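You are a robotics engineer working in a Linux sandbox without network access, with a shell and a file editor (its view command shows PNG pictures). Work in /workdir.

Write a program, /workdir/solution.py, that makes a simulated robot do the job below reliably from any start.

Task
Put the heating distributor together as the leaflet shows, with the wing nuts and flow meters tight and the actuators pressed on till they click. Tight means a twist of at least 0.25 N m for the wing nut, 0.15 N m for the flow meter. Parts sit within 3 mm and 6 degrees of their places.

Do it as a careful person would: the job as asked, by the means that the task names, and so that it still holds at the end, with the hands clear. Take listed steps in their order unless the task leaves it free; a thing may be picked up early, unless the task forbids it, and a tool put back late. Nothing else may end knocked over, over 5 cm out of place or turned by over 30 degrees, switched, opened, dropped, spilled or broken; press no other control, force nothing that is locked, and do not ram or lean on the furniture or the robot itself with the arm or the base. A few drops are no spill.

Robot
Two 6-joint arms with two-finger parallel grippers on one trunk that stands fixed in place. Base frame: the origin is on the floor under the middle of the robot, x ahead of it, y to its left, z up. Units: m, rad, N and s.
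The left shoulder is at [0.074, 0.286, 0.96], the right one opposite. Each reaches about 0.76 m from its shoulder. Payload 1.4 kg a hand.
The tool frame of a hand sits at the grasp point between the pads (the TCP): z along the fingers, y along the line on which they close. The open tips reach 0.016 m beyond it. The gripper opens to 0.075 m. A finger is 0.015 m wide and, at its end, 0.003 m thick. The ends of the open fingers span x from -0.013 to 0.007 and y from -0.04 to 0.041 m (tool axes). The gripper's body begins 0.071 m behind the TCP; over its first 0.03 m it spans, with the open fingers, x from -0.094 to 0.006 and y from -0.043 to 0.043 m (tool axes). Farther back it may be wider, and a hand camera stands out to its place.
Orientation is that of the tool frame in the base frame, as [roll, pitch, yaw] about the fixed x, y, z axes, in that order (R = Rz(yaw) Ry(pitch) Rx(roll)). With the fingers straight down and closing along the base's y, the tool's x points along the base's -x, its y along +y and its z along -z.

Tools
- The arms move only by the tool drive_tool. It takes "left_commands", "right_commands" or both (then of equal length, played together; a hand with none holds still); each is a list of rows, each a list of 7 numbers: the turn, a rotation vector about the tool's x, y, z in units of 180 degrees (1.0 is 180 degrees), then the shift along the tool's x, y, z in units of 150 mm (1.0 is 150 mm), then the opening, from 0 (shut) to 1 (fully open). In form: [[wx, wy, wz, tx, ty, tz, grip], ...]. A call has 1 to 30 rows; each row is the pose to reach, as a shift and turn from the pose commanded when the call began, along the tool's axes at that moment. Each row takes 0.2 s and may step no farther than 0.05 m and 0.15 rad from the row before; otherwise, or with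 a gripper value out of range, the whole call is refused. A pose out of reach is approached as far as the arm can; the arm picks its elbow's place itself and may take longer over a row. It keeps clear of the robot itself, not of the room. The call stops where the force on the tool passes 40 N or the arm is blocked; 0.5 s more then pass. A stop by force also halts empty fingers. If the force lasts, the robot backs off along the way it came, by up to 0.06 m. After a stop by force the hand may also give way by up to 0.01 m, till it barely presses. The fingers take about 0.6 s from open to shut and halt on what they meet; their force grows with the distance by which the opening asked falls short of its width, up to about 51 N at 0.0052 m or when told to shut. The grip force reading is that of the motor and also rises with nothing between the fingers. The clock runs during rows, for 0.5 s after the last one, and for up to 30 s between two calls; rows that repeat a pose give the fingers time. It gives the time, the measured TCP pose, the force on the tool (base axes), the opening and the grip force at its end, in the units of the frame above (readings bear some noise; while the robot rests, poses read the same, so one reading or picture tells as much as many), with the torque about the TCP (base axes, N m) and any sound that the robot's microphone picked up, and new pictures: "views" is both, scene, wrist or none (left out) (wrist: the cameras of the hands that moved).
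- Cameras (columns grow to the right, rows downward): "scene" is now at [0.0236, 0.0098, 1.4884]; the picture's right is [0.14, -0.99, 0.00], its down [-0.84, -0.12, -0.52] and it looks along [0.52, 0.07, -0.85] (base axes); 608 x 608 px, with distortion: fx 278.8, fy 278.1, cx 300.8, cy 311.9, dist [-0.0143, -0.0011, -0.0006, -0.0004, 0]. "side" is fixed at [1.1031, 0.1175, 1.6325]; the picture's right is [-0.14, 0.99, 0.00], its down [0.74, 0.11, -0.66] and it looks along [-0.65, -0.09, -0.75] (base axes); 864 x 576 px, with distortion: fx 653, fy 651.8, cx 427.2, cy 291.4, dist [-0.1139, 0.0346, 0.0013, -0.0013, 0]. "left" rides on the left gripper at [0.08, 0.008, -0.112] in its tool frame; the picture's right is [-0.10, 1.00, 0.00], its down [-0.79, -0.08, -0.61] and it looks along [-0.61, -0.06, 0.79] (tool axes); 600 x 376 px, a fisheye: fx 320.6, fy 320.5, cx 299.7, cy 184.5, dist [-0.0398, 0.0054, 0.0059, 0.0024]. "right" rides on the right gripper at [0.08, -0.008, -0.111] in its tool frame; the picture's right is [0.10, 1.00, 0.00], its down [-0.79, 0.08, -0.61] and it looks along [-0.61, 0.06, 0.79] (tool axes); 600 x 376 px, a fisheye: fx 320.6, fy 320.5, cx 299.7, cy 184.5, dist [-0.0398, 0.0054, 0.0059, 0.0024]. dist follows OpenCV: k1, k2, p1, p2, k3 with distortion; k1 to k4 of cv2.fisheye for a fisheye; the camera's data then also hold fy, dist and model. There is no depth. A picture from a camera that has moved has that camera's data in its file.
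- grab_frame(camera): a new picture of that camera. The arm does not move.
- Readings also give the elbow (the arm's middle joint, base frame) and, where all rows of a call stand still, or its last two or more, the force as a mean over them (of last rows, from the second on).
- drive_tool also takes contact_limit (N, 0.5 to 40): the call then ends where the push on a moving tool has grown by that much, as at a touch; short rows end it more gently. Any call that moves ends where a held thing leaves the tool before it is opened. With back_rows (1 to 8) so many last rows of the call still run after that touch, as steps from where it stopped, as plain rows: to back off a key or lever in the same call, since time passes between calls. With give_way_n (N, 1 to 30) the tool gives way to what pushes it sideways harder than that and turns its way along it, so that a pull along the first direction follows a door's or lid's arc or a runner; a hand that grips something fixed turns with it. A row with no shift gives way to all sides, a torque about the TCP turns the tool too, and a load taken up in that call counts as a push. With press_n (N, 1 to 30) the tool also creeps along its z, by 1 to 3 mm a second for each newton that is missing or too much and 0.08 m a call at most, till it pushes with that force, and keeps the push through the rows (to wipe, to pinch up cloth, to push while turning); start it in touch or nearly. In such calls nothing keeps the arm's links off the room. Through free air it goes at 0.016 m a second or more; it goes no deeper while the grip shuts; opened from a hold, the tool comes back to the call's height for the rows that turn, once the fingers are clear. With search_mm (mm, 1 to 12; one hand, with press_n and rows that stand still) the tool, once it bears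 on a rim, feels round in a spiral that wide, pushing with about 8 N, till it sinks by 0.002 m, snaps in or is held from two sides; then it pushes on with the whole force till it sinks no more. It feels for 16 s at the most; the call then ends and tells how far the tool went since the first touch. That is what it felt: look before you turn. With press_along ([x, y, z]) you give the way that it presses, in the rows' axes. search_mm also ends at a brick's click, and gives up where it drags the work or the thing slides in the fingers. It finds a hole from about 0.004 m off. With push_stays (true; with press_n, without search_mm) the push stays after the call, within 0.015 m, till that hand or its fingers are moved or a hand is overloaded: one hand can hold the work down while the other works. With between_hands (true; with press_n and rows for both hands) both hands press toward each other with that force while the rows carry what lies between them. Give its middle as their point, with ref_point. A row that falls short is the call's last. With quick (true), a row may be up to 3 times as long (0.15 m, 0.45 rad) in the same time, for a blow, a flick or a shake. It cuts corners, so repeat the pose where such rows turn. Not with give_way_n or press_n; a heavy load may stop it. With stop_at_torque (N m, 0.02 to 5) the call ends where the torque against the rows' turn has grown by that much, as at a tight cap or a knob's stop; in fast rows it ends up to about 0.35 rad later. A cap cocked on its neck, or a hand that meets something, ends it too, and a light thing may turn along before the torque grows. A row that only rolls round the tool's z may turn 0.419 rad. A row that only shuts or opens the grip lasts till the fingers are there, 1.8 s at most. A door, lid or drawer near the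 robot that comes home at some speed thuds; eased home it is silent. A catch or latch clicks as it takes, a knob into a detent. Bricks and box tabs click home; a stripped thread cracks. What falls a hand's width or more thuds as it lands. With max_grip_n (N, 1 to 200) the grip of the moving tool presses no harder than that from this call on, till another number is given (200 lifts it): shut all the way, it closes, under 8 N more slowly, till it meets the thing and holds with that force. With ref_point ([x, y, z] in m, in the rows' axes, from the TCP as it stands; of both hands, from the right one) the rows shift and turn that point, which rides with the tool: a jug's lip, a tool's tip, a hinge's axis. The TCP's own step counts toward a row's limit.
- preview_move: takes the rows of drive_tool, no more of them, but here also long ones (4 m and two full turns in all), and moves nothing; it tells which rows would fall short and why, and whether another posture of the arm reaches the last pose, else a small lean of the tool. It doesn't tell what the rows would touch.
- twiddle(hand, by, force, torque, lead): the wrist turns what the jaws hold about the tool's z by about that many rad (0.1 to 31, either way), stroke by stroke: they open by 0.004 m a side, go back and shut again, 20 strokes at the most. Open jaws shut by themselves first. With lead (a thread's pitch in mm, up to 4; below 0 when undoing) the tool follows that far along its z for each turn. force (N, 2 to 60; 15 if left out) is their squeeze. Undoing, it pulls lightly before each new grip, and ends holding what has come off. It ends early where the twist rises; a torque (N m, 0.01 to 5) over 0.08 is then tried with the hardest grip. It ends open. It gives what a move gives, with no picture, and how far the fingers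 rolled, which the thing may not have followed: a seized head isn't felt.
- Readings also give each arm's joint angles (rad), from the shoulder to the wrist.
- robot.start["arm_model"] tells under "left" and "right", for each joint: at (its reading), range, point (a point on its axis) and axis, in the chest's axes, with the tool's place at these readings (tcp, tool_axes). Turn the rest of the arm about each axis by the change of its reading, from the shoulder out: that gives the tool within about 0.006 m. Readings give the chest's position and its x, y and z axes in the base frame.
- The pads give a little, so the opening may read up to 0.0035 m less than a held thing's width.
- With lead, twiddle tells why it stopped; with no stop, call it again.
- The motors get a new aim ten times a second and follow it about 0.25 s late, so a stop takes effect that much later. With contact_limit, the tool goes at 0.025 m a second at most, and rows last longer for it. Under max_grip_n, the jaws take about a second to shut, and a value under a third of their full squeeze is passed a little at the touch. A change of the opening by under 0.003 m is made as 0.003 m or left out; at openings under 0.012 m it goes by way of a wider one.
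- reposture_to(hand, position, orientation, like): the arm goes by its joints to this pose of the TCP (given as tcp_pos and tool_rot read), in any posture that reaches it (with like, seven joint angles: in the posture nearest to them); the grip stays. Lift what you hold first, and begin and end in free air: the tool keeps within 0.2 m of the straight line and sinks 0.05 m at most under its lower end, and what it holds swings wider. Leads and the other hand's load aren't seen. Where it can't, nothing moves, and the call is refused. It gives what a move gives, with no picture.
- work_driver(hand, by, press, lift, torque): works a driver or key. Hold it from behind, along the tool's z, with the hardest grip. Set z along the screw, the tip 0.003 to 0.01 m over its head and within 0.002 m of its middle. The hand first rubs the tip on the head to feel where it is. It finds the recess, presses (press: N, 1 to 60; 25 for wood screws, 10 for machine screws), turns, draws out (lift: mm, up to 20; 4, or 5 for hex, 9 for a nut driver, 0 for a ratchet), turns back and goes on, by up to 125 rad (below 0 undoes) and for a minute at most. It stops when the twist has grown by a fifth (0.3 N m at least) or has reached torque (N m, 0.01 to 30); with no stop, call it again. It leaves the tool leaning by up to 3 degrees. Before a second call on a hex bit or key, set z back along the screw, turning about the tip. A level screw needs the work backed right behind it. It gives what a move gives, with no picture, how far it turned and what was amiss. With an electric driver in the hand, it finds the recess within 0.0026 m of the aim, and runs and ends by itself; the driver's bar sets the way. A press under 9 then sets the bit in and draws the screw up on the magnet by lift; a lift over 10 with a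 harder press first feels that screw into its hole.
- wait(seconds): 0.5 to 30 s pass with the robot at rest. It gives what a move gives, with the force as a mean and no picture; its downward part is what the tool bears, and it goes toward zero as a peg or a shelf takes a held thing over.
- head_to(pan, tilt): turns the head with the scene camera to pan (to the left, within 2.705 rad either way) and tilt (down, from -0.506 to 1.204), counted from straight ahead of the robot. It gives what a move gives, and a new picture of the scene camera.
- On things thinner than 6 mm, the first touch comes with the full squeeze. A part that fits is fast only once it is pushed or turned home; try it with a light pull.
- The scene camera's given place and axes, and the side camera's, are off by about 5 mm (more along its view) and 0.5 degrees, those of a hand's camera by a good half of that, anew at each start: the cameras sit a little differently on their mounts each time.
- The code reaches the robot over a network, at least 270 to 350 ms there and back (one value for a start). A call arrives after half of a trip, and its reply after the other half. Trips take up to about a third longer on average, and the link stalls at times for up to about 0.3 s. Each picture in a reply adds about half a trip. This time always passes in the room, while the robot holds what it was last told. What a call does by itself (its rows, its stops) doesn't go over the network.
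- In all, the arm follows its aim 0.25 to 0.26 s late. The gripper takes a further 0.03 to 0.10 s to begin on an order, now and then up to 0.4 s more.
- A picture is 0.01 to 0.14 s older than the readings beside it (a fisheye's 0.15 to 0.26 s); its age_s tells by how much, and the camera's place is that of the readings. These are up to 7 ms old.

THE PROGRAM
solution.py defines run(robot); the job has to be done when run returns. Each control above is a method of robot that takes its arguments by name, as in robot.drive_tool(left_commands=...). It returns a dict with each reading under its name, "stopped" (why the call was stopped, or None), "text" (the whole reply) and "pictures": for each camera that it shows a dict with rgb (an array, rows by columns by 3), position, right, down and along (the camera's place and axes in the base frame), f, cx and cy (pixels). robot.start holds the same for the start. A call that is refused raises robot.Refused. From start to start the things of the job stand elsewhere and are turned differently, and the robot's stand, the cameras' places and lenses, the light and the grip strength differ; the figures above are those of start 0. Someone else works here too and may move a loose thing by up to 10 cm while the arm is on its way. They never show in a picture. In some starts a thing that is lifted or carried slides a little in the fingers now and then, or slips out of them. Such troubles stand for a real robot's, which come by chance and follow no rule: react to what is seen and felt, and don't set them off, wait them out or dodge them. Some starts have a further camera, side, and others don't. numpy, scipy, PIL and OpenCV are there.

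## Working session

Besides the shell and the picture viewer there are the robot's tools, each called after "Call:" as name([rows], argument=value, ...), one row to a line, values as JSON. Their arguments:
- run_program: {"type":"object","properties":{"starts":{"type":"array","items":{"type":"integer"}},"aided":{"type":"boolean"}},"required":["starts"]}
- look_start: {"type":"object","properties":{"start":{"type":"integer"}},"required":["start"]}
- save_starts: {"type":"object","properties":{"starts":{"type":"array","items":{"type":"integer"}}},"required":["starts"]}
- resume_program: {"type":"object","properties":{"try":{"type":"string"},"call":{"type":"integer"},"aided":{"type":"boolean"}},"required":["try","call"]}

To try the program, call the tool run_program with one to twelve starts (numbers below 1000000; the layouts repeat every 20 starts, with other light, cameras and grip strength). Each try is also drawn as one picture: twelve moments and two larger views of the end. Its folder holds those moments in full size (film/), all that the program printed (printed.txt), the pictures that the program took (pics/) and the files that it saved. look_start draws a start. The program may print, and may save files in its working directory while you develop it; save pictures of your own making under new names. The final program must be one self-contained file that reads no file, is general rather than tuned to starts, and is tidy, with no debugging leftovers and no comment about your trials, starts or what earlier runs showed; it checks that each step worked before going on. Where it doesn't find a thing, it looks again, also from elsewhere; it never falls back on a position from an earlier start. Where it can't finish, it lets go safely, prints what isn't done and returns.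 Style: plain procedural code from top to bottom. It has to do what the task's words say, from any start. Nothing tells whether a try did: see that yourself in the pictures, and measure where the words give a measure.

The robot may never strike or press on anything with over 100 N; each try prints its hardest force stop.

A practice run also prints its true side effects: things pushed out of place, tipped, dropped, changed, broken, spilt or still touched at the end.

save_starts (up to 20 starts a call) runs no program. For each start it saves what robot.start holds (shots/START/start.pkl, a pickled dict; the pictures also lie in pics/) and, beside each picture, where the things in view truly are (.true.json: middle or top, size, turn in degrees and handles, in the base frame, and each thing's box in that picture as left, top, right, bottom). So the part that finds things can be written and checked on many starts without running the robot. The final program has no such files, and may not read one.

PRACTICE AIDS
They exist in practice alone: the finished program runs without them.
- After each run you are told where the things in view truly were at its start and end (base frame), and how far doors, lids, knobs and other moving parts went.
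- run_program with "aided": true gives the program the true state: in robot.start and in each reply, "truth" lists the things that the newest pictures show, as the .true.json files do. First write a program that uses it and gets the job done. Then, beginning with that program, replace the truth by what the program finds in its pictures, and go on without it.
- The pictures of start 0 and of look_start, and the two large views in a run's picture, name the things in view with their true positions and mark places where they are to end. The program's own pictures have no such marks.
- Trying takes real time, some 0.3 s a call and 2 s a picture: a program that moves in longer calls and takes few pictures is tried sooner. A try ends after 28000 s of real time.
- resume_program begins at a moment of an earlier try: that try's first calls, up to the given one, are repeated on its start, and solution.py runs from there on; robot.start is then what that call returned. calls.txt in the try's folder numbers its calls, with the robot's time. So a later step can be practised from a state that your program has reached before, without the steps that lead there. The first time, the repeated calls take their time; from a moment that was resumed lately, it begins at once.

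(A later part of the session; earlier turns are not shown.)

View /workdir/v/side1.png

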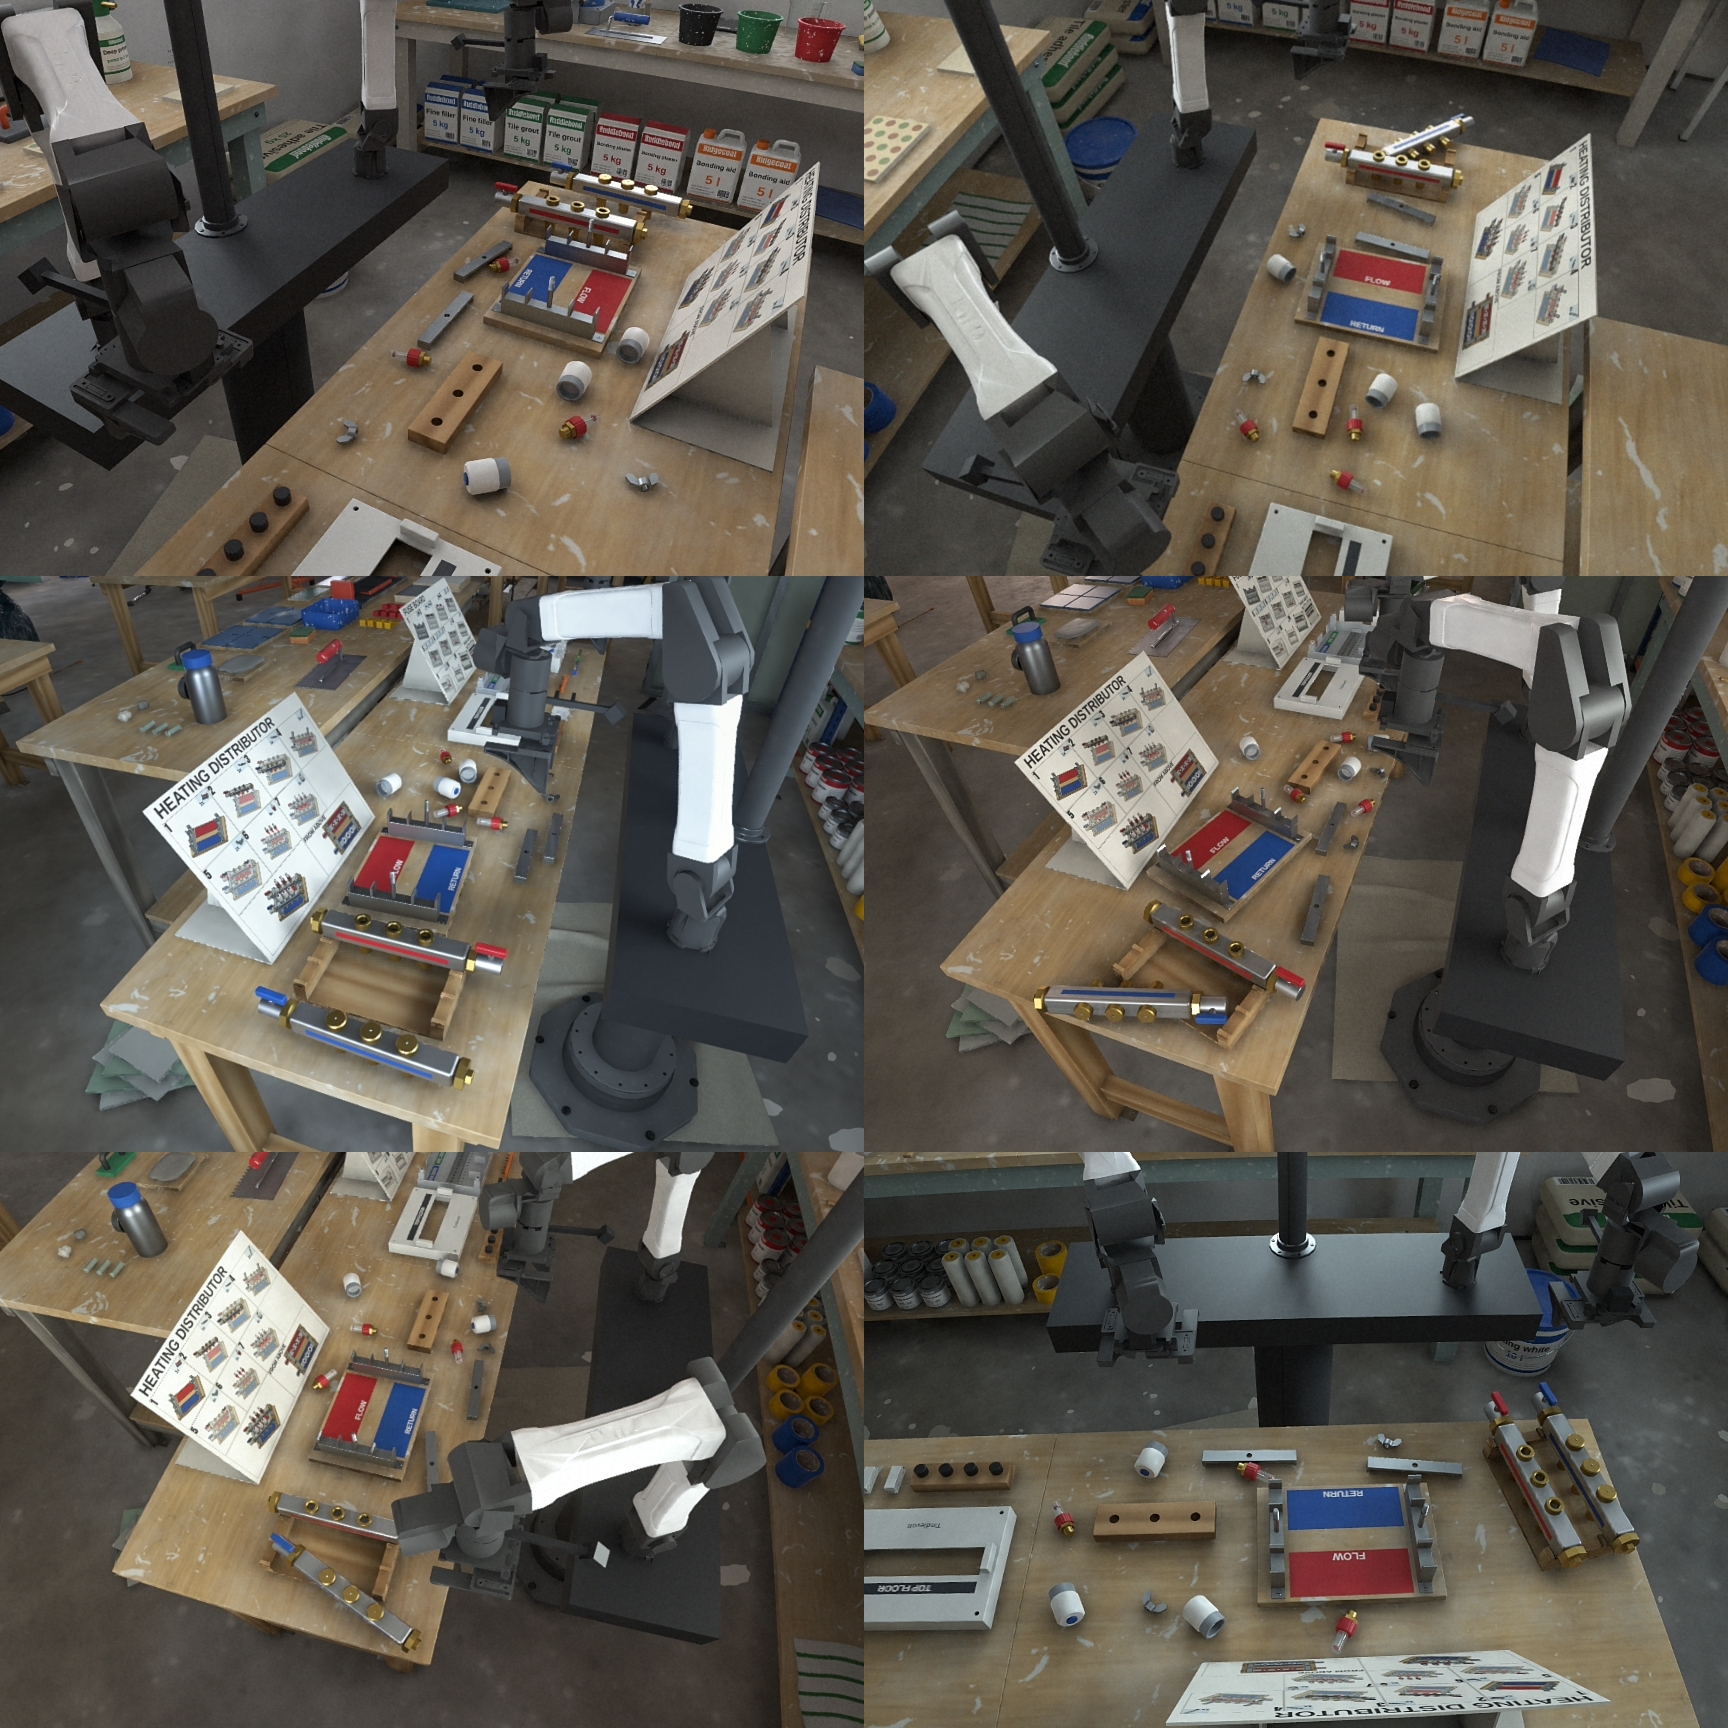

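```bash
cd /workdir; cat > lib0.py <<'E'
import numpy as np, cv2, time
from scipy.spatial.transform import Rotation as Rot
def RPY(r): return Rot.from_euler('xyz', r).as_matrix()
def rv(v): return Rot.from_rotvec(v).as_matrix()
def logR(R): return Rot.from_matrix(R).as_rotvec()
def down(yaw=0.0, pitch=0.0):
    # fingers down, camera towards robot when yaw=0; pitch>0 tips the fingers outwards
    return rv([0,0,yaw]) @ rv([0,-pitch,0]) @ np.diag([-1.,1,-1])
class S: pass
def init(robot):
    S.robot=robot; S.r=robot.start
    S.cmd={h:(np.array(S.r[h+'_tcp_pos']),RPY(S.r[h+'_tool_rot'])) for h in('left','right')}
    S.g={h:min(1,S.r[h+'_opening']/0.075+0.002) for h in('left','right')}
def meas(h): return np.array(S.r[h+'_tcp_pos']),RPY(S.r[h+'_tool_rot'])
def move(h,p,R=None,g=None,step=0.04,astep=0.14,hold=0,**kw):
    p=np.array(p,float)
    if R is None: R=S.cmd[h][1]
    if g is None: g=S.g[h]
    p0,R0=S.cmd[h]; w=logR(R0.T@R)
    n=max(1,int(np.ceil(max(np.linalg.norm(p-p0)/step,np.linalg.norm(w)/astep))))
    poses=[(p0+(p-p0)*(i/n),R0@rv(w*i/n)) for i in range(1,n+1)]+[(p,R)]*hold
    while poses:
        ch,poses=poses[:20],poses[20:]
        pc,Rc=S.cmd[h]
        rows=[list(logR(Rc.T@Ri)/np.pi)+list(Rc.T@(pi-pc)/0.15)+[g] for pi,Ri in ch]
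        k=dict(kw)
        if poses: k.pop('views',None)
        S.r=S.robot.drive_tool(**{h+'_commands':[[float(x) for x in r] for r in rows]},**k)
        S.cmd[h]=ch[-1]; S.g[h]=g
        if S.r['stopped']:
            print('STOP',S.r['stopped']); S.cmd[h]=meas(h); break
    pm,Rm=meas(h)
    print(h,'t',S.r['time'],'cmd',np.round(p,4),'err',np.round((pm-p)*1000,1),'rot',np.round(np.degrees(logR(Rm@R.T)),1),'F',S.r[h+'_ft_force'],'q',S.r[h+'_joint angles'],'open',S.r[h+'_opening'])
    return S.r
CAM={'left':(np.array([0.08,0.008,-0.112]),np.array([-0.61,-0.06,0.79])),'right':(np.array([0.08,-0.008,-0.111]),np.array([-0.61,0.06,0.79]))}
E
cat lib0.py > solution.py; cat >> solution.py <<'E'
def run(robot):
    init(robot)
    r=move('left',[0.30,0.35,1.02],down(0))
    print(r['text'])
    r=robot.head_to(pan=0.1,tilt=0.75)
    print(r['text'])
    for y in (0.16,0.06,-0.04):
        for z,x in ((1.02,0.70),(0.93,0.66)):
            move('left',[x,y,z],down(0,0.7),views='wrist',hold=1)
    print(S.r['text'])
    move('left',[0.5,0.06,1.0],down(0,0.3),views='both',hold=1)
E
```

```text
(no output)
```

Call:
run_program(starts=[0], aided=true)

```text
start 0: the program ran to its end; ended at 18 s after 9 calls; force stops 0; side effects: none; picture: runs/002_start0/film.png
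truly, at the start (base frame, m): distributor stand middle [0.54, 0.06, 0.793], turned -90.0 degrees; red flow bar middle [0.467, 0.347, 0.788], turned -16.0 degrees; blue return bar middle [0.49, 0.432, 0.788], turned -16.0 degrees; clamp strap middle [0.463, 0.238, 0.747], turned 89.0 degrees; clamp strap middle [0.398, 0.023, 0.747], turned 5.0 degrees; wing nut middle [0.347, 0.095, 0.748], turned -109.0 degrees; wing nut middle [0.361, -0.138, 0.748], turned 151.0 degrees; flow meter middle [0.573, -0.131, 0.753], turned -30.0 degrees; valve actuator middle [0.661, -0.176, 0.76], turned 120.0 degrees; flow meter middle [0.349, -0.281, 0.753], turned 47.0 degrees; valve actuator middle [0.559, -0.384, 0.76], turned -74.0 degrees; flow meter middle [0.435, -0.116, 0.753], turned 13.0 degrees; valve actuator middle [0.743, -0.305, 0.76], turned 66.0 degrees; thumb screw middle [0.4, -0.495, 0.762], turned -90.0 degrees; thumb screw middle [0.4, -0.537, 0.762], turned -90.0 degrees; thumb screw middle [0.4, -0.579, 0.762], turned -90.0 degrees
truly, at the end (base frame, m): distributor stand middle [0.54, 0.06, 0.793], turned -90.0 degrees; red flow bar middle [0.467, 0.347, 0.788], turned -16.0 degrees; blue return bar middle [0.49, 0.432, 0.788], turned -16.0 degrees; clamp strap middle [0.463, 0.238, 0.747], turned 89.0 degrees; clamp strap middle [0.398, 0.023, 0.747], turned 5.0 degrees; wing nut middle [0.347, 0.095, 0.748], turned -109.0 degrees; wing nut middle [0.361, -0.138, 0.748], turned 151.0 degrees; flow meter middle [0.573, -0.131, 0.753], turned -30.0 degrees; valve actuator middle [0.661, -0.176, 0.76], turned 120.0 degrees; flow meter middle [0.349, -0.281, 0.753], turned 47.0 degrees; valve actuator middle [0.559, -0.384, 0.76], turned -74.0 degrees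; flow meter middle [0.435, -0.116, 0.753], turned 13.0 degrees; valve actuator middle [0.743, -0.305, 0.76], turned 66.0 degrees; thumb screw middle [0.4, -0.495, 0.762], turned -90.0 degrees; thumb screw middle [0.4, -0.537, 0.762], turned -90.0 degrees; thumb screw middle [0.4, -0.579, 0.762], turned -90.0 degrees
9
left_grasp_force: 0.0
left_joint angles: [-0.171, 0.059, 0.0, 1.614, 1.466, 1.576, -0.164]
left_elbow: [0.095, 0.306, 1.224]
right_tcp_pos: [0.2421, -0.487, 0.9827]
right_tool_rot: [-3.133, -0.004, 3.131]
right_ft_force: [-0.4, -0.7, -0.2]
right_wrist_torque: [-0.01, 0.01, 0.03]
right_opening: 0.0749
right_grasp_force: 0.0
right_joint angles: [-0.688, 0.079, 0.0, 1.735, 1.326, 1.58, -0.677]
right_elbow: [0.091, -0.3259, 1.223]
chest position: [0.0, 0.0002, 0.96]
chest axes: [[1.0, 0.0, 0.0], [0.0, 1.0, 0.0], [0.0, 0.0, 1.0]]
head pan, tilt: [0.099, 0.752]
left t 6.8 cmd [0.7  0.16 1.02] err [-132.    65.1    5.9] rot [-0.2 12.1 -0.8] F [-5.6, 0.7, -1.6] q [0.155, 0.899, 0.0, 0.351, 1.407, 1.634, 0.129] open 0.0749
left t 8.6 cmd [0.66 0.16 0.93] err [-157.7   67.     0.4] rot [ 0.5 16.2 -0.5] F [8.8, 0.2, 1.1] q [0.176, 0.476, 0.0, 1.438, 0.815, 1.644, 0.15] open 0.0749
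left t 10.4 cmd [0.7  0.06 1.02] err [-140.3   79.3   -5.9] rot [-0.9 11.  -1. ] F [-5.1, 3.1, -1.3] q [0.33, 0.93, 0.0, 0.347, 1.374, 1.707, 0.284] open 0.0749
left t 12.3 cmd [0.66 0.06 0.93] err [-169.9   85.4  -14.9] rot [ 1.  16.2 -0.4] F [7.2, -2.4, 1.6] q [0.372, 0.534, 0.0, 1.41, 0.808, 1.728, 0.328] open 0.0749
left t 13.8 cmd [ 0.7  -0.04  1.02] err [-148.   102.2  -21.5] rot [-2.7  8.3 -1.3] F [-2.9, 1.9, -0.9] q [0.476, 0.962, 0.0, 0.372, 1.283, 1.766, 0.417] open 0.0749
left t 15.7 cmd [ 0.66 -0.04  0.93] err [-187.6  114.8  -38.4] rot [ 1.4 16.1 -0.4] F [7.3, -4.3, 0.5] q [0.536, 0.62, 0.0, 1.367, 0.796, 1.794, 0.482] open 0.0749
time: 15.7
left_tcp_pos: [0.4724, 0.0748, 0.8916]
left_tool_rot: [3.117, 0.419, 3.122]
left_ft_force: [7.3, -4.3, 0.5]
left_wrist_torque: [-0.01, 0.11, -0.07]
left_opening: 0.0749
left_grasp_force: 0.1
left_joint angles: [0.536, 0.62, 0.0, 1.367, 0.796, 1.794, 0.482]
left_elbow: [0.2091, 0.2111, 1.175]
right_tcp_pos: [0.242, -0.487, 0.9827]
right_tool_rot: [-3.133, -0.004, 3.131]
right_ft_force: [-0.7, 0.5, 0.0]
right_wrist_torque: [0.04, 0.03, 0.03]
right_opening: 0.0749
right_grasp_force: 0.0
right_joint angles: [-0.688, 0.079, 0.0, 1.735, 1.326, 1.58, -0.677]
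right_elbow: [0.091, -0.3259, 1.223]
left joints allow a turn about the tool's z of: [2.618, -1.571]
chest position: [0.0, 0.0002, 0.96]
chest axes: [[1.0, 0.0, 0.0], [0.0, 1.0, 0.0], [0.0, 0.0, 1.0]]
head pan, tilt: [0.099, 0.752]
left t 18.0 cmd [0.5  0.06 1.  ] err [-157.5  106.5    4.9] rot [ 0.6 12.9  0.3] F [2.5, -2.4, -0.1] q [0.407, 0.257, 0.0, 1.424, 1.396, 1.609, 0.41] open 0.0749
```

```bash
cd /workdir; head -30 runs/002_start0/printed.txt; cat runs/002_start0/calls.txt; ls runs/002_start0 runs/002_start0/*/; python3 -c "
import cv2,numpy as np,glob
fs=sorted(glob.glob('runs/002_start0/pics/*left.png'))[-7:-1]
ims=[cv2.imread(f)[::-1,::-1] for f in fs]
cv2.imwrite(f'v/a.png',np.vstack([np.hstack(ims[i*2:i*2+2]) for i in range(3)]))
"
```

```text
left t 2.4 cmd [0.3  0.35 1.02] err [-1.5 -3.8 -2.2] rot [ 0.4 -0.4  2.3] F [-4.5, -1.1, -3.3] q [-0.166, 0.056, 0.0, 1.616, 1.463, 1.576, -0.124] open 0.0749
time: 2.4
left_tcp_pos: [0.2985, 0.3462, 1.0178]
left_tool_rot: [3.135, 0.007, -3.102]
left_ft_force: [-4.5, -1.1, -3.3]
left_wrist_torque: [-0.02, -0.04, 0.07]
left_opening: 0.0749
left_grasp_force: 0.1
left_joint angles: [-0.166, 0.056, 0.0, 1.616, 1.463, 1.576, -0.124]
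left_elbow: [0.094, 0.306, 1.2241]
right_tcp_pos: [0.2421, -0.487, 0.9827]
right_tool_rot: [-3.133, -0.004, 3.131]
right_ft_force: [0.2, 0.1, 0.3]
right_wrist_torque: [0.04, -0.01, 0.0]
right_opening: 0.0749
right_grasp_force: 0.1
right_joint angles: [-0.688, 0.079, 0.0, 1.735, 1.326, 1.58, -0.677]
right_elbow: [0.091, -0.3259, 1.223]
left joints allow a turn about the tool's z of: [1.92, -2.269]
chest position: [0.0, 0.0003, 0.96]
chest axes: [[1.0, 0.0, 0.0], [0.0, 1.0, -0.0001], [0.0, 0.0001, 1.0]]
head pan, tilt: [0.14, 1.019]
time: 4.0
left_tcp_pos: [0.2974, 0.3493, 1.0177]
left_tool_rot: [3.136, 0.0, -3.135]
left_ft_force: [-4.4, -2.0, -3.5]
left_wrist_torque: [0.04, -0.07, 0.0]
left_opening: 0.0749
left_grasp_force: 0.0
left_joint angles: [-0.171, 0.059, 0.0, 1.614, 1.466, 1.576, -0.164]
1 2.4 s drive_tool
2 4.0 s head_to
3 6.8 s drive_tool
4 8.6 s drive_tool
5 10.4 s drive_tool
6 12.3 s drive_tool
7 13.8 s drive_tool
8 15.7 s drive_tool
9 18.0 s drive_tool
runs/002_start0:
calls.txt
film
film.png
pics
printed.txt
solution.py

runs/002_start0/film/:
00_0s.png
01_0s.png
02_4s.png
03_4s.png
04_10s.png
05_10s.png
06_16s.png
07_16s.png
08_18s.png
09_18s.png
10_18s.png
11_18s.png

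runs/002_start0/pics/:
000_left.json
000_left.png
000_right.json
000_right.png
000_scene.json
000_scene.png
000_side.json
000_side.png
002_scene.json
002_scene.png
003_left.json
003_left.png
004_left.json
004_left.png
005_left.json
005_left.png
007_left.json
007_left.png
008_left.json
008_left.png
009_left.json
009_left.png
011_left.json
011_left.png
011_scene.json
011_scene.png
```

View /workdir/v/a.png

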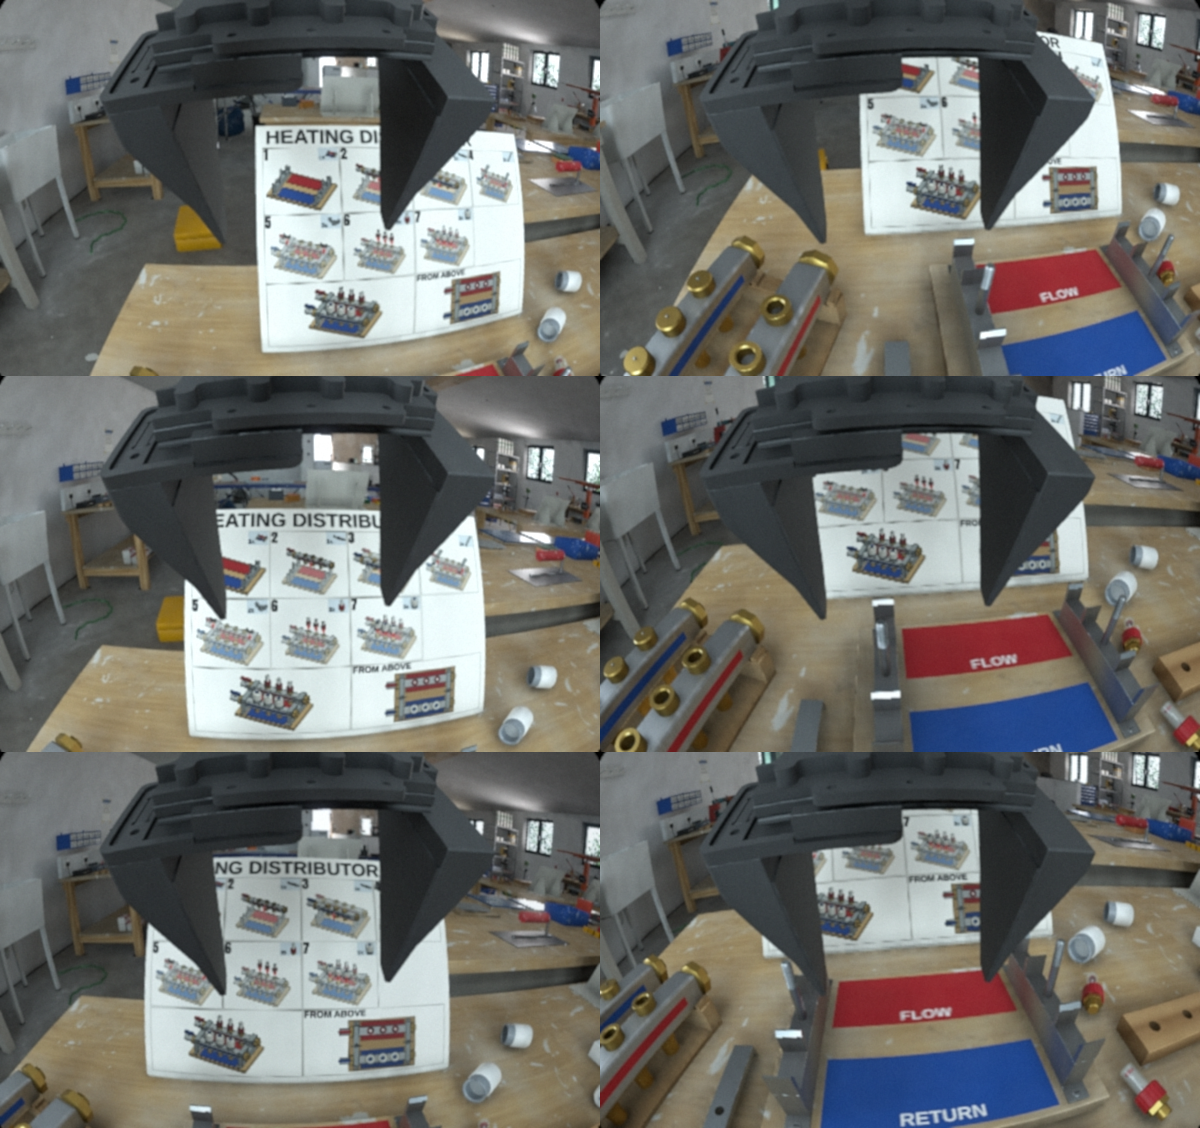

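```bash
cd /workdir; cat > k.py <<'E'
import pickle,numpy as np
from scipy.spatial.transform import Rotation as Rot
np.set_printoptions(precision=4,suppress=True)
def fk_all(m,q):
    T=np.eye(4); out=[]
    for i in range(7):
        p=np.array(m['point'][i]); a=np.array(m['axis'][i])
        out.append((T[:3,:3]@p+T[:3,3],T[:3,:3]@a))
        if i==2: continue
        R=Rot.from_rotvec(a/np.linalg.norm(a)*(q[i]-m['at'][i])).as_matrix()
        E=np.eye(4);E[:3,:3]=R;E[:3,3]=p-R@p
        T=T@E
    return out,T[:3,:3]@np.array(m['tcp'])+T[:3,3],T[:3,:3]@np.array(m['tool_axes']).T
for s in (0,5):
  d=pickle.load(open(f'shots/{s}/start.pkl','rb'))
  for h in('left','right'):
    m=d['arm_model'][h]
    o,t,R=fk_all(m,[0,0,0,np.pi/2,np.pi/2,np.pi/2,0])
    print(s,h)
    for p,a in o: print('  ',p,a)
    print(t);print(R)
E
python3 k.py
```

```text
0 left
   [ 0.06    0.3    -0.0409] [ 0.  0. -1.]
   [0.08   0.2999 0.    ] [-0.      0.9999  0.    ]
   [0.08   0.2999 0.    ] [0. 0. 0.]
   [0.08   0.2999 0.264 ] [-0.      0.9999 -0.    ]
   [0.325 0.3   0.324] [-0.      0.9999 -0.    ]
   [0.3645 0.3    0.25  ] [1. 0. 0.]
   [0.3249 0.3    0.2147] [-0.      0.0001  1.    ]
[0.281  0.3    0.0838]
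[[-1.     -0.      0.    ]
 [-0.0001  1.     -0.0001]
 [-0.0001 -0.     -1.    ]]
0 right
   [ 0.06   -0.3    -0.0409] [0. 0. 1.]
   [ 0.08 -0.3   0.  ] [-0.0001  1.      0.    ]
   [ 0.08 -0.3   0.  ] [0. 0. 0.]
   [ 0.08  -0.3    0.264] [-0.0001  1.     -0.    ]
   [ 0.325  -0.3     0.3239] [-0.0001  1.     -0.    ]
   [ 0.3645 -0.3     0.25  ] [-1.     -0.0001  0.0001]
   [ 0.325  -0.3     0.2147] [-0.0001 -0.     -1.    ]
[ 0.281  -0.3     0.0837]
[[-1.     -0.     -0.0001]
 [ 0.0001  1.     -0.    ]
 [ 0.0001 -0.     -1.    ]]
5 left
   [ 0.06    0.3    -0.0409] [ 0.  0. -1.]
   [0.08 0.3  0.  ] [0.0001 1.     0.    ]
   [0.08 0.3  0.  ] [0. 0. 0.]
   [0.08  0.3   0.264] [ 0.0001  1.     -0.    ]
   [0.325 0.3   0.324] [ 0.0001  1.     -0.    ]
   [0.3645 0.3    0.2501] [ 1.     -0.0001  0.0002]
   [0.325  0.3    0.2147] [-0.0001 -0.      1.    ]
[0.281  0.3    0.0837]
[[-1.     -0.      0.0001]
 [-0.      1.      0.    ]
 [-0.0001  0.0001 -1.    ]]
5 right
   [ 0.06   -0.3    -0.0409] [0. 0. 1.]
   [ 0.08   -0.2999  0.    ] [0.     1.0001 0.    ]
   [ 0.08   -0.2999  0.    ] [0. 0. 0.]
   [ 0.08   -0.2999  0.264 ] [ 0.      1.0001 -0.    ]
   [ 0.325 -0.3    0.324] [0.     1.0001 0.    ]
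   [ 0.3645 -0.3     0.25  ] [-1.      0.0001  0.0001]
   [ 0.325  -0.3     0.2147] [-0. -0. -1.]
[ 0.281  -0.3     0.0837]
[[-1.      0.0001 -0.    ]
 [ 0.      1.     -0.    ]
 [-0.     -0.0001 -1.    ]]
```

```bash
cd /workdir; cat > lib0.py <<'E'
import numpy as np, cv2, time, pickle
from scipy.spatial.transform import Rotation as Rot
np.set_printoptions(precision=4,suppress=True,linewidth=160)
def rv(v): return Rot.from_rotvec(np.array(v,float)).as_matrix()
def logR(R): return Rot.from_matrix(R).as_rotvec()
def pose(p=(0,0,0),R=None):
    T=np.eye(4); T[:3,3]=p
    if R is not None: T[:3,:3]=R
    return T
def inv(T): return pose(-T[:3,:3].T@T[:3,3],T[:3,:3].T)
def Rx(a): c,s=np.cos(a),np.sin(a); return np.array([[1,0,0],[0,c,-s],[0,s,c]])
def Ry(a): c,s=np.cos(a),np.sin(a); return np.array([[c,0,s],[0,1,0],[-s,0,c]])
def Rz(a): c,s=np.cos(a),np.sin(a); return np.array([[c,-s,0],[s,c,0],[0,0,1]])
def down(yaw=0.0,pitch=0.0,roll=0.0): return Rz(yaw)@Ry(-pitch)@Rz(roll)@np.diag([-1.,1,-1])
BASE={'left':np.array([0.06,0.3,0.96]),'right':np.array([0.06,-0.3,0.96])}
SIGN={'left':np.array([-1,1,1,1,-1,-1.]),'right':np.ones(6)}
OFF=np.array([0,0,0,0,np.pi/2,0])
# canonical joints: yaw about +z, three pitches, wrist yaw (0 = straight), roll about tool z
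def canon(h,q7): return SIGN[h]*(np.array(q7)[[0,1,3,4,5,6]]-OFF)
LO=np.array([-2.5,-1.535,0.26,-1.535,-1.535,-2.059]); HI=np.array([2.5,2.059,3.054,1.535,1.535,2.059])
def chain(h,q):
    R=Rz(q[0]); p=BASE[h].copy(); J=[(p,R[:,2])]
    p=p+R@[0.02,0,0]; J.append((p,R[:,1])); R=R@Ry(q[1])
    p=p+R@[0,0,0.264]; J.append((p,R[:,1])); R=R@Ry(q[2])
    p=p+R@[-0.06,0,0.245]; J.append((p,R[:,1])); R=R@Ry(q[3])
    p=p+R@[0,0,0.074]; J.append((p,R[:,0])); R=R@Rx(q[4])
    J.append((p,R[:,2])); R=R@Rz(q[5])
    return pose(p+R@[0.044,0,0.1663],R),J
def fk(h,q): return chain(h,q)[0]
def jac(h,q):
    T,J=chain(h,q)
    return np.array([np.r_[np.cross(a,T[:3,3]-p),a] for p,a in J]).T
L1=0.264; L2=np.hypot(0.06,0.245); BEND=np.arctan2(0.06,0.245)
def ik(h,T,margin=0.0):
    R=T[:3,:3]; w=T[:3,3]-R@[0.044,0,0.1663]-BASE[h]
    q1=np.arctan2(w[1],w[0]); M=Rz(-q1)@R
    q5=-np.arcsin(np.clip(M[1,2],-1,1)); P=np.arctan2(M[0,2],M[2,2])
    if P<-0.8: P+=2*np.pi
    q6=np.arctan2(M[1,0],M[1,1])
    r=np.hypot(w[0],w[1])-0.02-0.074*np.sin(P); z=w[2]-0.074*np.cos(P)
    c=(r*r+z*z-L1*L1-L2*L2)/(2*L1*L2)
    if abs(c)>1: return None
    e=np.arccos(c); q2=np.arctan2(r,z)-np.arctan2(L2*np.sin(e),L1+L2*c); q3=e+BEND
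    q=np.array([q1,q2,q3,P-q2-q3,q5,q6])
    return q if np.all(q>=LO+margin) and np.all(q<=HI-margin) else None
class S: pass
HANDS=('left','right')
def meas(h): return pose(S.r[h+'_tcp_pos'],Rot.from_euler('xyz',S.r[h+'_tool_rot']).as_matrix())
def joints(h): return canon(h,S.r[h+'_joint angles'])
def init(robot):
    S.robot=robot; S.r=robot.start; S.log=[]
    S.cmd={h:meas(h) for h in HANDS}
    S.g={h:min(1,S.r[h+'_opening']/0.075+0.002) for h in HANDS}
def note(h,tag=''):
    r=S.r; M=meas(h); C=S.cmd[h]
    print(tag,h[0],'t%.1f'%r['time'],'p',M[:3,3].round(4),'err',((M[:3,3]-C[:3,3])*1000).round(1),np.degrees(logR(M[:3,:3]@C[:3,:3].T)).round(1),'F',r[h+'_ft_force'],'o',r[h+'_opening'],r[h+'_grasp_force'],r['stopped'] or '')
    S.log.append(dict(tag=tag,h=h,cmd=C.copy(),r={k:v for k,v in r.items()}))
def save(): pickle.dump(S.log,open('log.pkl','wb'))
def play(h,poses,g=None,tag='',**kw):
    if g is None: g=S.g[h]
    while poses:
        ch,poses=poses[:30],poses[30:]
        Ci=inv(S.cmd[h]); rows=[]
        for T in ch:
            D=Ci@T; rows.append([float(x) for x in np.r_[logR(D[:3,:3])/np.pi,D[:3,3]/0.15,g]])
        k=dict(kw)
        if poses: k.pop('views',None)
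        S.r=S.robot.drive_tool(**{h+'_commands':rows},**k)
        S.cmd[h]=ch[-1]; S.g[h]=g
        if S.r['stopped']:
            note(h,tag); S.cmd[h]=meas(h); return S.r
    note(h,tag)
    return S.r
def line(h,T,g=None,step=0.04,astep=0.14,hold=1,**kw):
    C=S.cmd[h]; w=logR(C[:3,:3].T@T[:3,:3]); d=T[:3,3]-C[:3,3]
    n=max(1,int(np.ceil(max(np.linalg.norm(d)/step,np.linalg.norm(w)/astep))))
    ps=[pose(C[:3,3]+d*i/n,C[:3,:3]@rv(w*i/n)) for i in range(1,n+1)]+[T]*hold
    if any(ik(h,p) is None for p in ps): print('UNREACHABLE line',h,T[:3,3]); return None
    return play(h,ps,g,**kw)
def swing(h,T,g=None,hold=2,**kw):
    q0=ik(h,S.cmd[h],-0.05); q1=ik(h,T)
    if q1 is None: print('UNREACHABLE',h,T[:3,3]); return None
    n=1
    while True:
        ps=[fk(h,q0+(q1-q0)*i/n) for i in range(n+1)]
        if all(np.linalg.norm(a[:3,3]-b[:3,3])<0.045 and np.linalg.norm(logR(a[:3,:3].T@b[:3,:3]))<0.14 for a,b in zip(ps,ps[1:])): break
        n+=1
    return play(h,ps[1:]+[T]*hold,g,**kw)
def bearing(h,p): return np.arctan2(p[1]-BASE[h][1],p[0]-BASE[h][0])
def viewpose(h,target,d,pitch,roll,up=0.0):
    # target lies d beyond the TCP along the fingers (and `up` along tool x)
    R=down(bearing(h,target),pitch,roll)
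    return pose(np.array(target)-R@[up,0,d],R)
E
cat > t.py <<'E'
from lib0 import *
for s in (0,5):
    S.r=pickle.load(open(f'shots/{s}/start.pkl','rb'))
    for h in HANDS:
        print(np.abs(fk(h,joints(h))-meas(h)).max(), ik(h,meas(h))-joints(h))
        m=S.r['arm_model'][h]
from k import fk_all
for h in HANDS:
    q=[0.3,0.4,0,1.2,0.7,1.1,0.8]
    o,t,R=fk_all(S.r['arm_model'][h],q); T=fk(h,canon(h,q)); print(t+[0,0,0.96]-T[:3,3],np.abs(R-T[:3,:3]).max(), ik(h,T)-canon(h,q))
E
python3 t.py | tail -6
```

```text
[ 0.281  -0.3     0.0837]
[[-1.      0.0001 -0.    ]
 [ 0.      1.     -0.    ]
 [-0.     -0.0001 -1.    ]]
[ 0.     -0.      0.0001] 8.691436535007702e-05 [ 0. -0. -0.  0.  0.  0.]
[ 0.     -0.0001  0.    ] 0.00010029936202694822 [-0. -0. -0.  0. -0.  0.]
```

```bash
cd /workdir; cat > exp.py <<'E'
def run(robot):
    init(robot)
    h='left'
    swing(h,pose([0.40,0.36,0.98],down(0,0.4)))
    for y in (0.46,0.36,0.26):
        for x,z,p in ((0.66,1.02,0.75),(0.63,0.95,0.75)):
            swing(h,pose([x,y,z],down(0,p)),views='wrist',tag='leaf')
    swing(h,pose([0.45,0.36,0.98],down(0,0.4)),views='wrist')
    save()
E
cat lib0.py exp.py > solution.py; python3 - <<'E'
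import json,cv2,numpy as np
j=json.load(open('/workdir/shots/5/pics/000_side.json')); im=cv2.imread('/workdir/shots/5/pics/000_scene.png')
cv2.imwrite('/workdir/v/a.png',np.hstack([im[:576],cv2.imread('/workdir/shots/5/pics/000_side.png')]))
E
```

```text
(no output)
```

View /workdir/v/a.png

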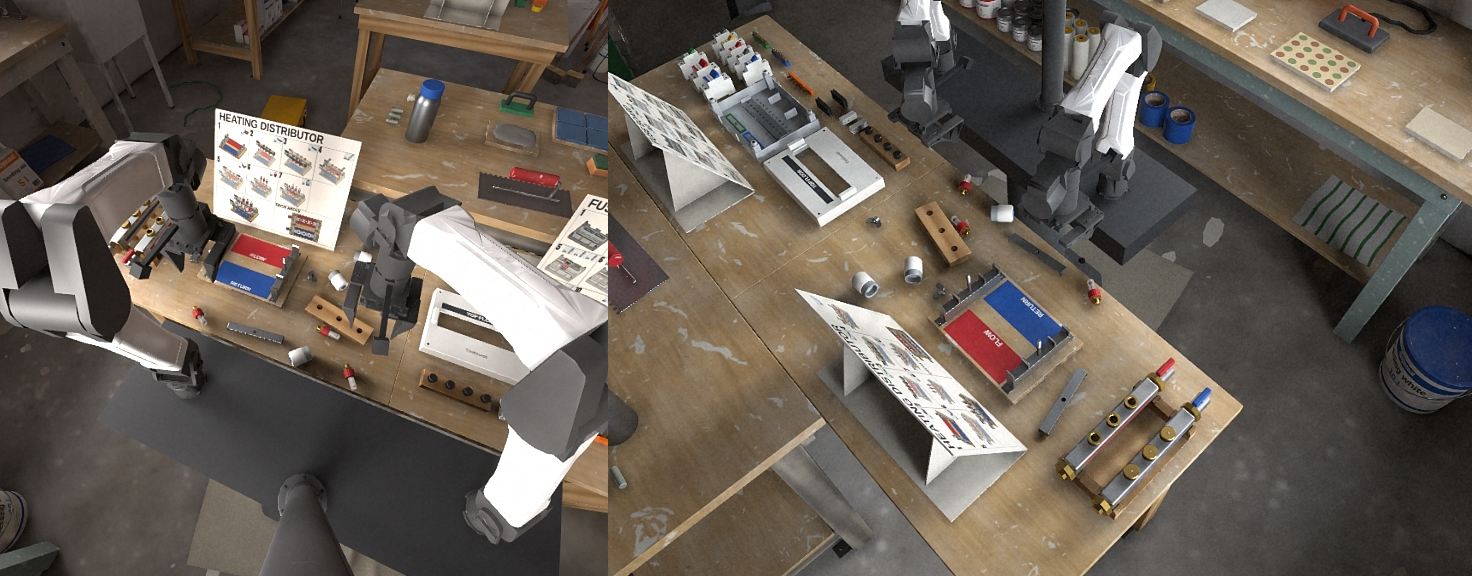

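```bash
cd /workdir; cat > cam0.py <<'E'
import numpy as np, cv2, json
def loadpic(f):
    j=json.load(open(f.replace('.png','.json')))
    c={k:(np.array(v) if isinstance(v,list) else v) for k,v in j.items()}
    c['rgb']=cv2.imread(f)[:,:,::-1].copy(); return c
def camT(c):
    R=np.array([c['right'],c['down'],c['along']]).T; u,_,v=np.linalg.svd(R)
    T=np.eye(4); T[:3,:3]=u@v; T[:3,3]=c['position']; return T
def pix(c,X):
    X=np.asarray(X,float); k=c['dist']
    if c['model']=='fisheye':
        r=np.hypot(X[...,0],X[...,1])+1e-12; t=np.arctan2(r,X[...,2]); t2=t*t
        s=t*(1+t2*(k[0]+t2*(k[1]+t2*(k[2]+t2*k[3]))))/r
        x,y=X[...,0]*s,X[...,1]*s
    else:
        a,b=X[...,0]/X[...,2],X[...,1]/X[...,2]; r2=a*a+b*b; s=1+r2*(k[0]+r2*(k[1]+r2*k[4]))
        x=a*s+2*k[2]*a*b+k[3]*(r2+2*a*a); y=b*s+k[2]*(r2+2*b*b)+2*k[3]*a*b
    return np.stack([c['f']*x+c['cx'],c['fy']*y+c['cy']],-1)
def rays(c,uv):
    uv=np.asarray(uv,float); K=np.array([[c['f'],0,c['cx']],[0,c['fy'],c['cy']],[0,0,1]])
    p=uv.reshape(-1,1,2)
    n=(cv2.fisheye.undistortPoints(p,K,np.array(c['dist'],float)) if c['model']=='fisheye' else cv2.undistortPoints(p,K,np.array(c['dist'],float))).reshape(uv.shape)
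    d=np.concatenate([n,np.ones(n.shape[:-1]+(1,))],-1); return d/np.linalg.norm(d,axis=-1,keepdims=True)
def proj(c,P,T=None):
    T=camT(c) if T is None else T
    return pix(c,(np.asarray(P,float)-T[:3,3])@T[:3,:3])
def tri(obs):
    A=np.zeros((3,3));b=np.zeros(3)
    for c,uv in obs:
        T=camT(c); d=T[:3,:3]@rays(c,uv); M=np.eye(3)-np.outer(d,d); A+=M; b+=M@T[:3,3]
    return np.linalg.solve(A,b)
def onz(c,uv,z,T=None):
    T=camT(c) if T is None else T
    d=rays(c,uv)@T[:3,:3].T; return T[:3,3]+d*((z-T[2,3])/d[...,2])[...,None]
E
python3 - <<'E'
from cam0 import *
a=loadpic('shots/5/pics/000_scene.png'); b=loadpic('shots/5/pics/000_side.png')
for p,q in (((216,109),(938,480)),((362,141),(797,289)),((213,216),(1026,451)),((333,250),(908,318))):
    print(tri([(a,p),(b,(q[0]-608,q[1]))]))
print(onz(a,(333,250),0.74))
E
```

```text
[0.76004475 0.59371015 0.98160398]
[0.73804106 0.16242765 1.00466491]
[0.57717322 0.57529089 0.73688689]
[0.5729968  0.17111026 0.74783563]
[0.59364052 0.16008943 0.74      ]
```

```bash
cd /workdir; cat > exp.py <<'E'
def run(robot):
    init(robot)
    h='left'
    swing(h,pose([0.40,0.36,0.98],down(0,0.4)))
    for z,ys in ((0.965,(0.52,0.42,0.32,0.22)),(0.90,(0.30,0.40,0.52)),(0.87,(0.48,))):
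        for y in ys:
            x=0.58+(z-0.74)*0.68-0.045
            swing(h,pose([x,y,z],down(0,0.65)),views='wrist',tag='leaf')
    swing(h,pose([0.6,0.36,0.95],down(0,0.6)))
    swing(h,pose([0.6,0.26,0.89],down(0,0.55)),views='wrist')
    swing(h,pose([0.45,0.36,0.98],down(0,0.4)),views='wrist')
    save()
E
cat lib0.py exp.py > solution.py
```

```text
(no output)
```

Call:
run_program(starts=[5])

```text
start 5: the program ran to its end; ended at 15 s after 7 calls; force stops 0; side effects: none; picture: runs/003_start5/film.png
truly, at the start (base frame, m): distributor stand middle [0.44, 0.36, 0.793], turned -90.0 degrees; red flow bar middle [0.427, 0.666, 0.788], turned 1.0 degrees; blue return bar middle [0.425, 0.754, 0.788], turned 1.0 degrees; clamp strap middle [0.46, 0.556, 0.747], turned 105.0 degrees; clamp strap middle [0.249, 0.259, 0.747], turned 7.0 degrees; wing nut middle [0.474, 0.187, 0.748], turned 38.0 degrees; wing nut middle [0.461, -0.073, 0.748], turned 108.0 degrees; flow meter middle [0.234, 0.421, 0.753], turned -122.0 degrees; valve actuator middle [0.483, 0.108, 0.76], turned 54.0 degrees; flow meter middle [0.323, 0.08, 0.753], turned 175.0 degrees; valve actuator middle [0.231, 0.123, 0.76], turned -45.0 degrees; flow meter middle [0.233, -0.012, 0.753], turned -145.0 degrees; valve actuator middle [0.585, 0.066, 0.76], turned 93.0 degrees; meter holder middle [0.368, 0.066, 0.751], turned -102.0 degrees; thumb screw middle [0.3, -0.195, 0.762], turned -90.0 degrees; thumb screw middle [0.3, -0.237, 0.762], turned -90.0 degrees
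truly, at the end (base frame, m): distributor stand middle [0.44, 0.36, 0.793], turned -90.0 degrees; red flow bar middle [0.427, 0.666, 0.788], turned 1.0 degrees; blue return bar middle [0.425, 0.754, 0.788], turned 1.0 degrees; clamp strap middle [0.46, 0.556, 0.747], turned 105.0 degrees; clamp strap middle [0.249, 0.259, 0.747], turned 7.0 degrees; wing nut middle [0.474, 0.187, 0.748], turned 38.0 degrees; wing nut middle [0.461, -0.073, 0.748], turned 108.0 degrees; flow meter middle [0.234, 0.421, 0.753], turned -122.0 degrees; valve actuator middle [0.483, 0.108, 0.76], turned 54.0 degrees; flow meter middle [0.323, 0.08, 0.753], turned 175.0 degrees; valve actuator middle [0.231, 0.123, 0.76], turned -45.0 degrees; flow meter middle [0.233, -0.012, 0.753], turned -145.0 degrees; valve actuator middle [0.585, 0.066, 0.76], turned 93.0 degrees; meter holder middle [0.368, 0.066, 0.751], turned -102.0 degrees; distributor leaflet middle [0.68, 0.373, 0.873], turned -88.0 degrees; thumb screw middle [0.3, -0.195, 0.762], turned -90.0 degrees
 l t2.0 p [0.3888 0.3617 0.9777] err [-11.2   1.7  -2.3] [ 0.7  1.2 -0.1] F [-5.0, 0.1, -2.0] o 0.075 0.2 
UNREACHABLE left [0.688 0.52  0.965]
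UNREACHABLE left [0.688 0.42  0.965]
UNREACHABLE left [0.688 0.32  0.965]
UNREACHABLE left [0.688 0.22  0.965]
leaf l t4.6 p [0.6354 0.2957 0.8996] err [-8.4 -4.3 -0.4] [-0.1  1.1 -0.9] F [-9.2, 0.8, -1.0] o 0.075 0.2 
leaf l t6.5 p [0.6433 0.4049 0.9074] err [-0.5  4.9  7.4] [ 0.6 -0.9  1.2] F [-11.8, -1.4, -2.5] o 0.075 0.0 
UNREACHABLE left [0.6438 0.52   0.9   ]
leaf l t8.3 p [0.6261 0.4852 0.8841] err [ 2.7  5.2 14.1] [ 0.7 -0.6  1. ] F [-1.9, 0.6, 2.5] o 0.075 0.1 
 l t10.4 p [0.61   0.359  0.9415] err [10.  -1.  -8.5] [-0.3 -0.5 -1.1] F [8.5, 1.7, 1.8] o 0.075 0.1 
 l t12.3 p [0.6013 0.2567 0.8983] err [ 1.3 -3.3  8.3] [-0.2 -0.8 -1.2] F [1.5, -0.2, 2.0] o 0.075 0.1 
 l t14.7 p [0.4593 0.36   0.9806] err [9.3 0.  0.6] [ 0.5 -0.6  0.6] F [5.7, -1.1, 3.0] o 0.075 0.0
```

```bash
cd /workdir; ls runs/003_start5/pics/*.png; python3 -c "
import cv2,numpy as np,glob
fs=sorted(glob.glob('runs/003_start5/pics/*left.png'))[1:5]
ims=[cv2.resize(cv2.imread(f)[::-1,::-1],None,fx=1.6,fy=1.6,interpolation=cv2.INTER_CUBIC) for f in fs]
cv2.imwrite(f'v/a.png',np.vstack([np.hstack(ims[i*2:i*2+2]) for i in range(2)]))
"
```

```text
runs/003_start5/pics/000_left.png
runs/003_start5/pics/000_right.png
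runs/003_start5/pics/000_scene.png
runs/003_start5/pics/000_side.png
runs/003_start5/pics/002_left.png
runs/003_start5/pics/003_left.png
runs/003_start5/pics/005_left.png
runs/003_start5/pics/007_left.png
runs/003_start5/pics/009_left.png
```

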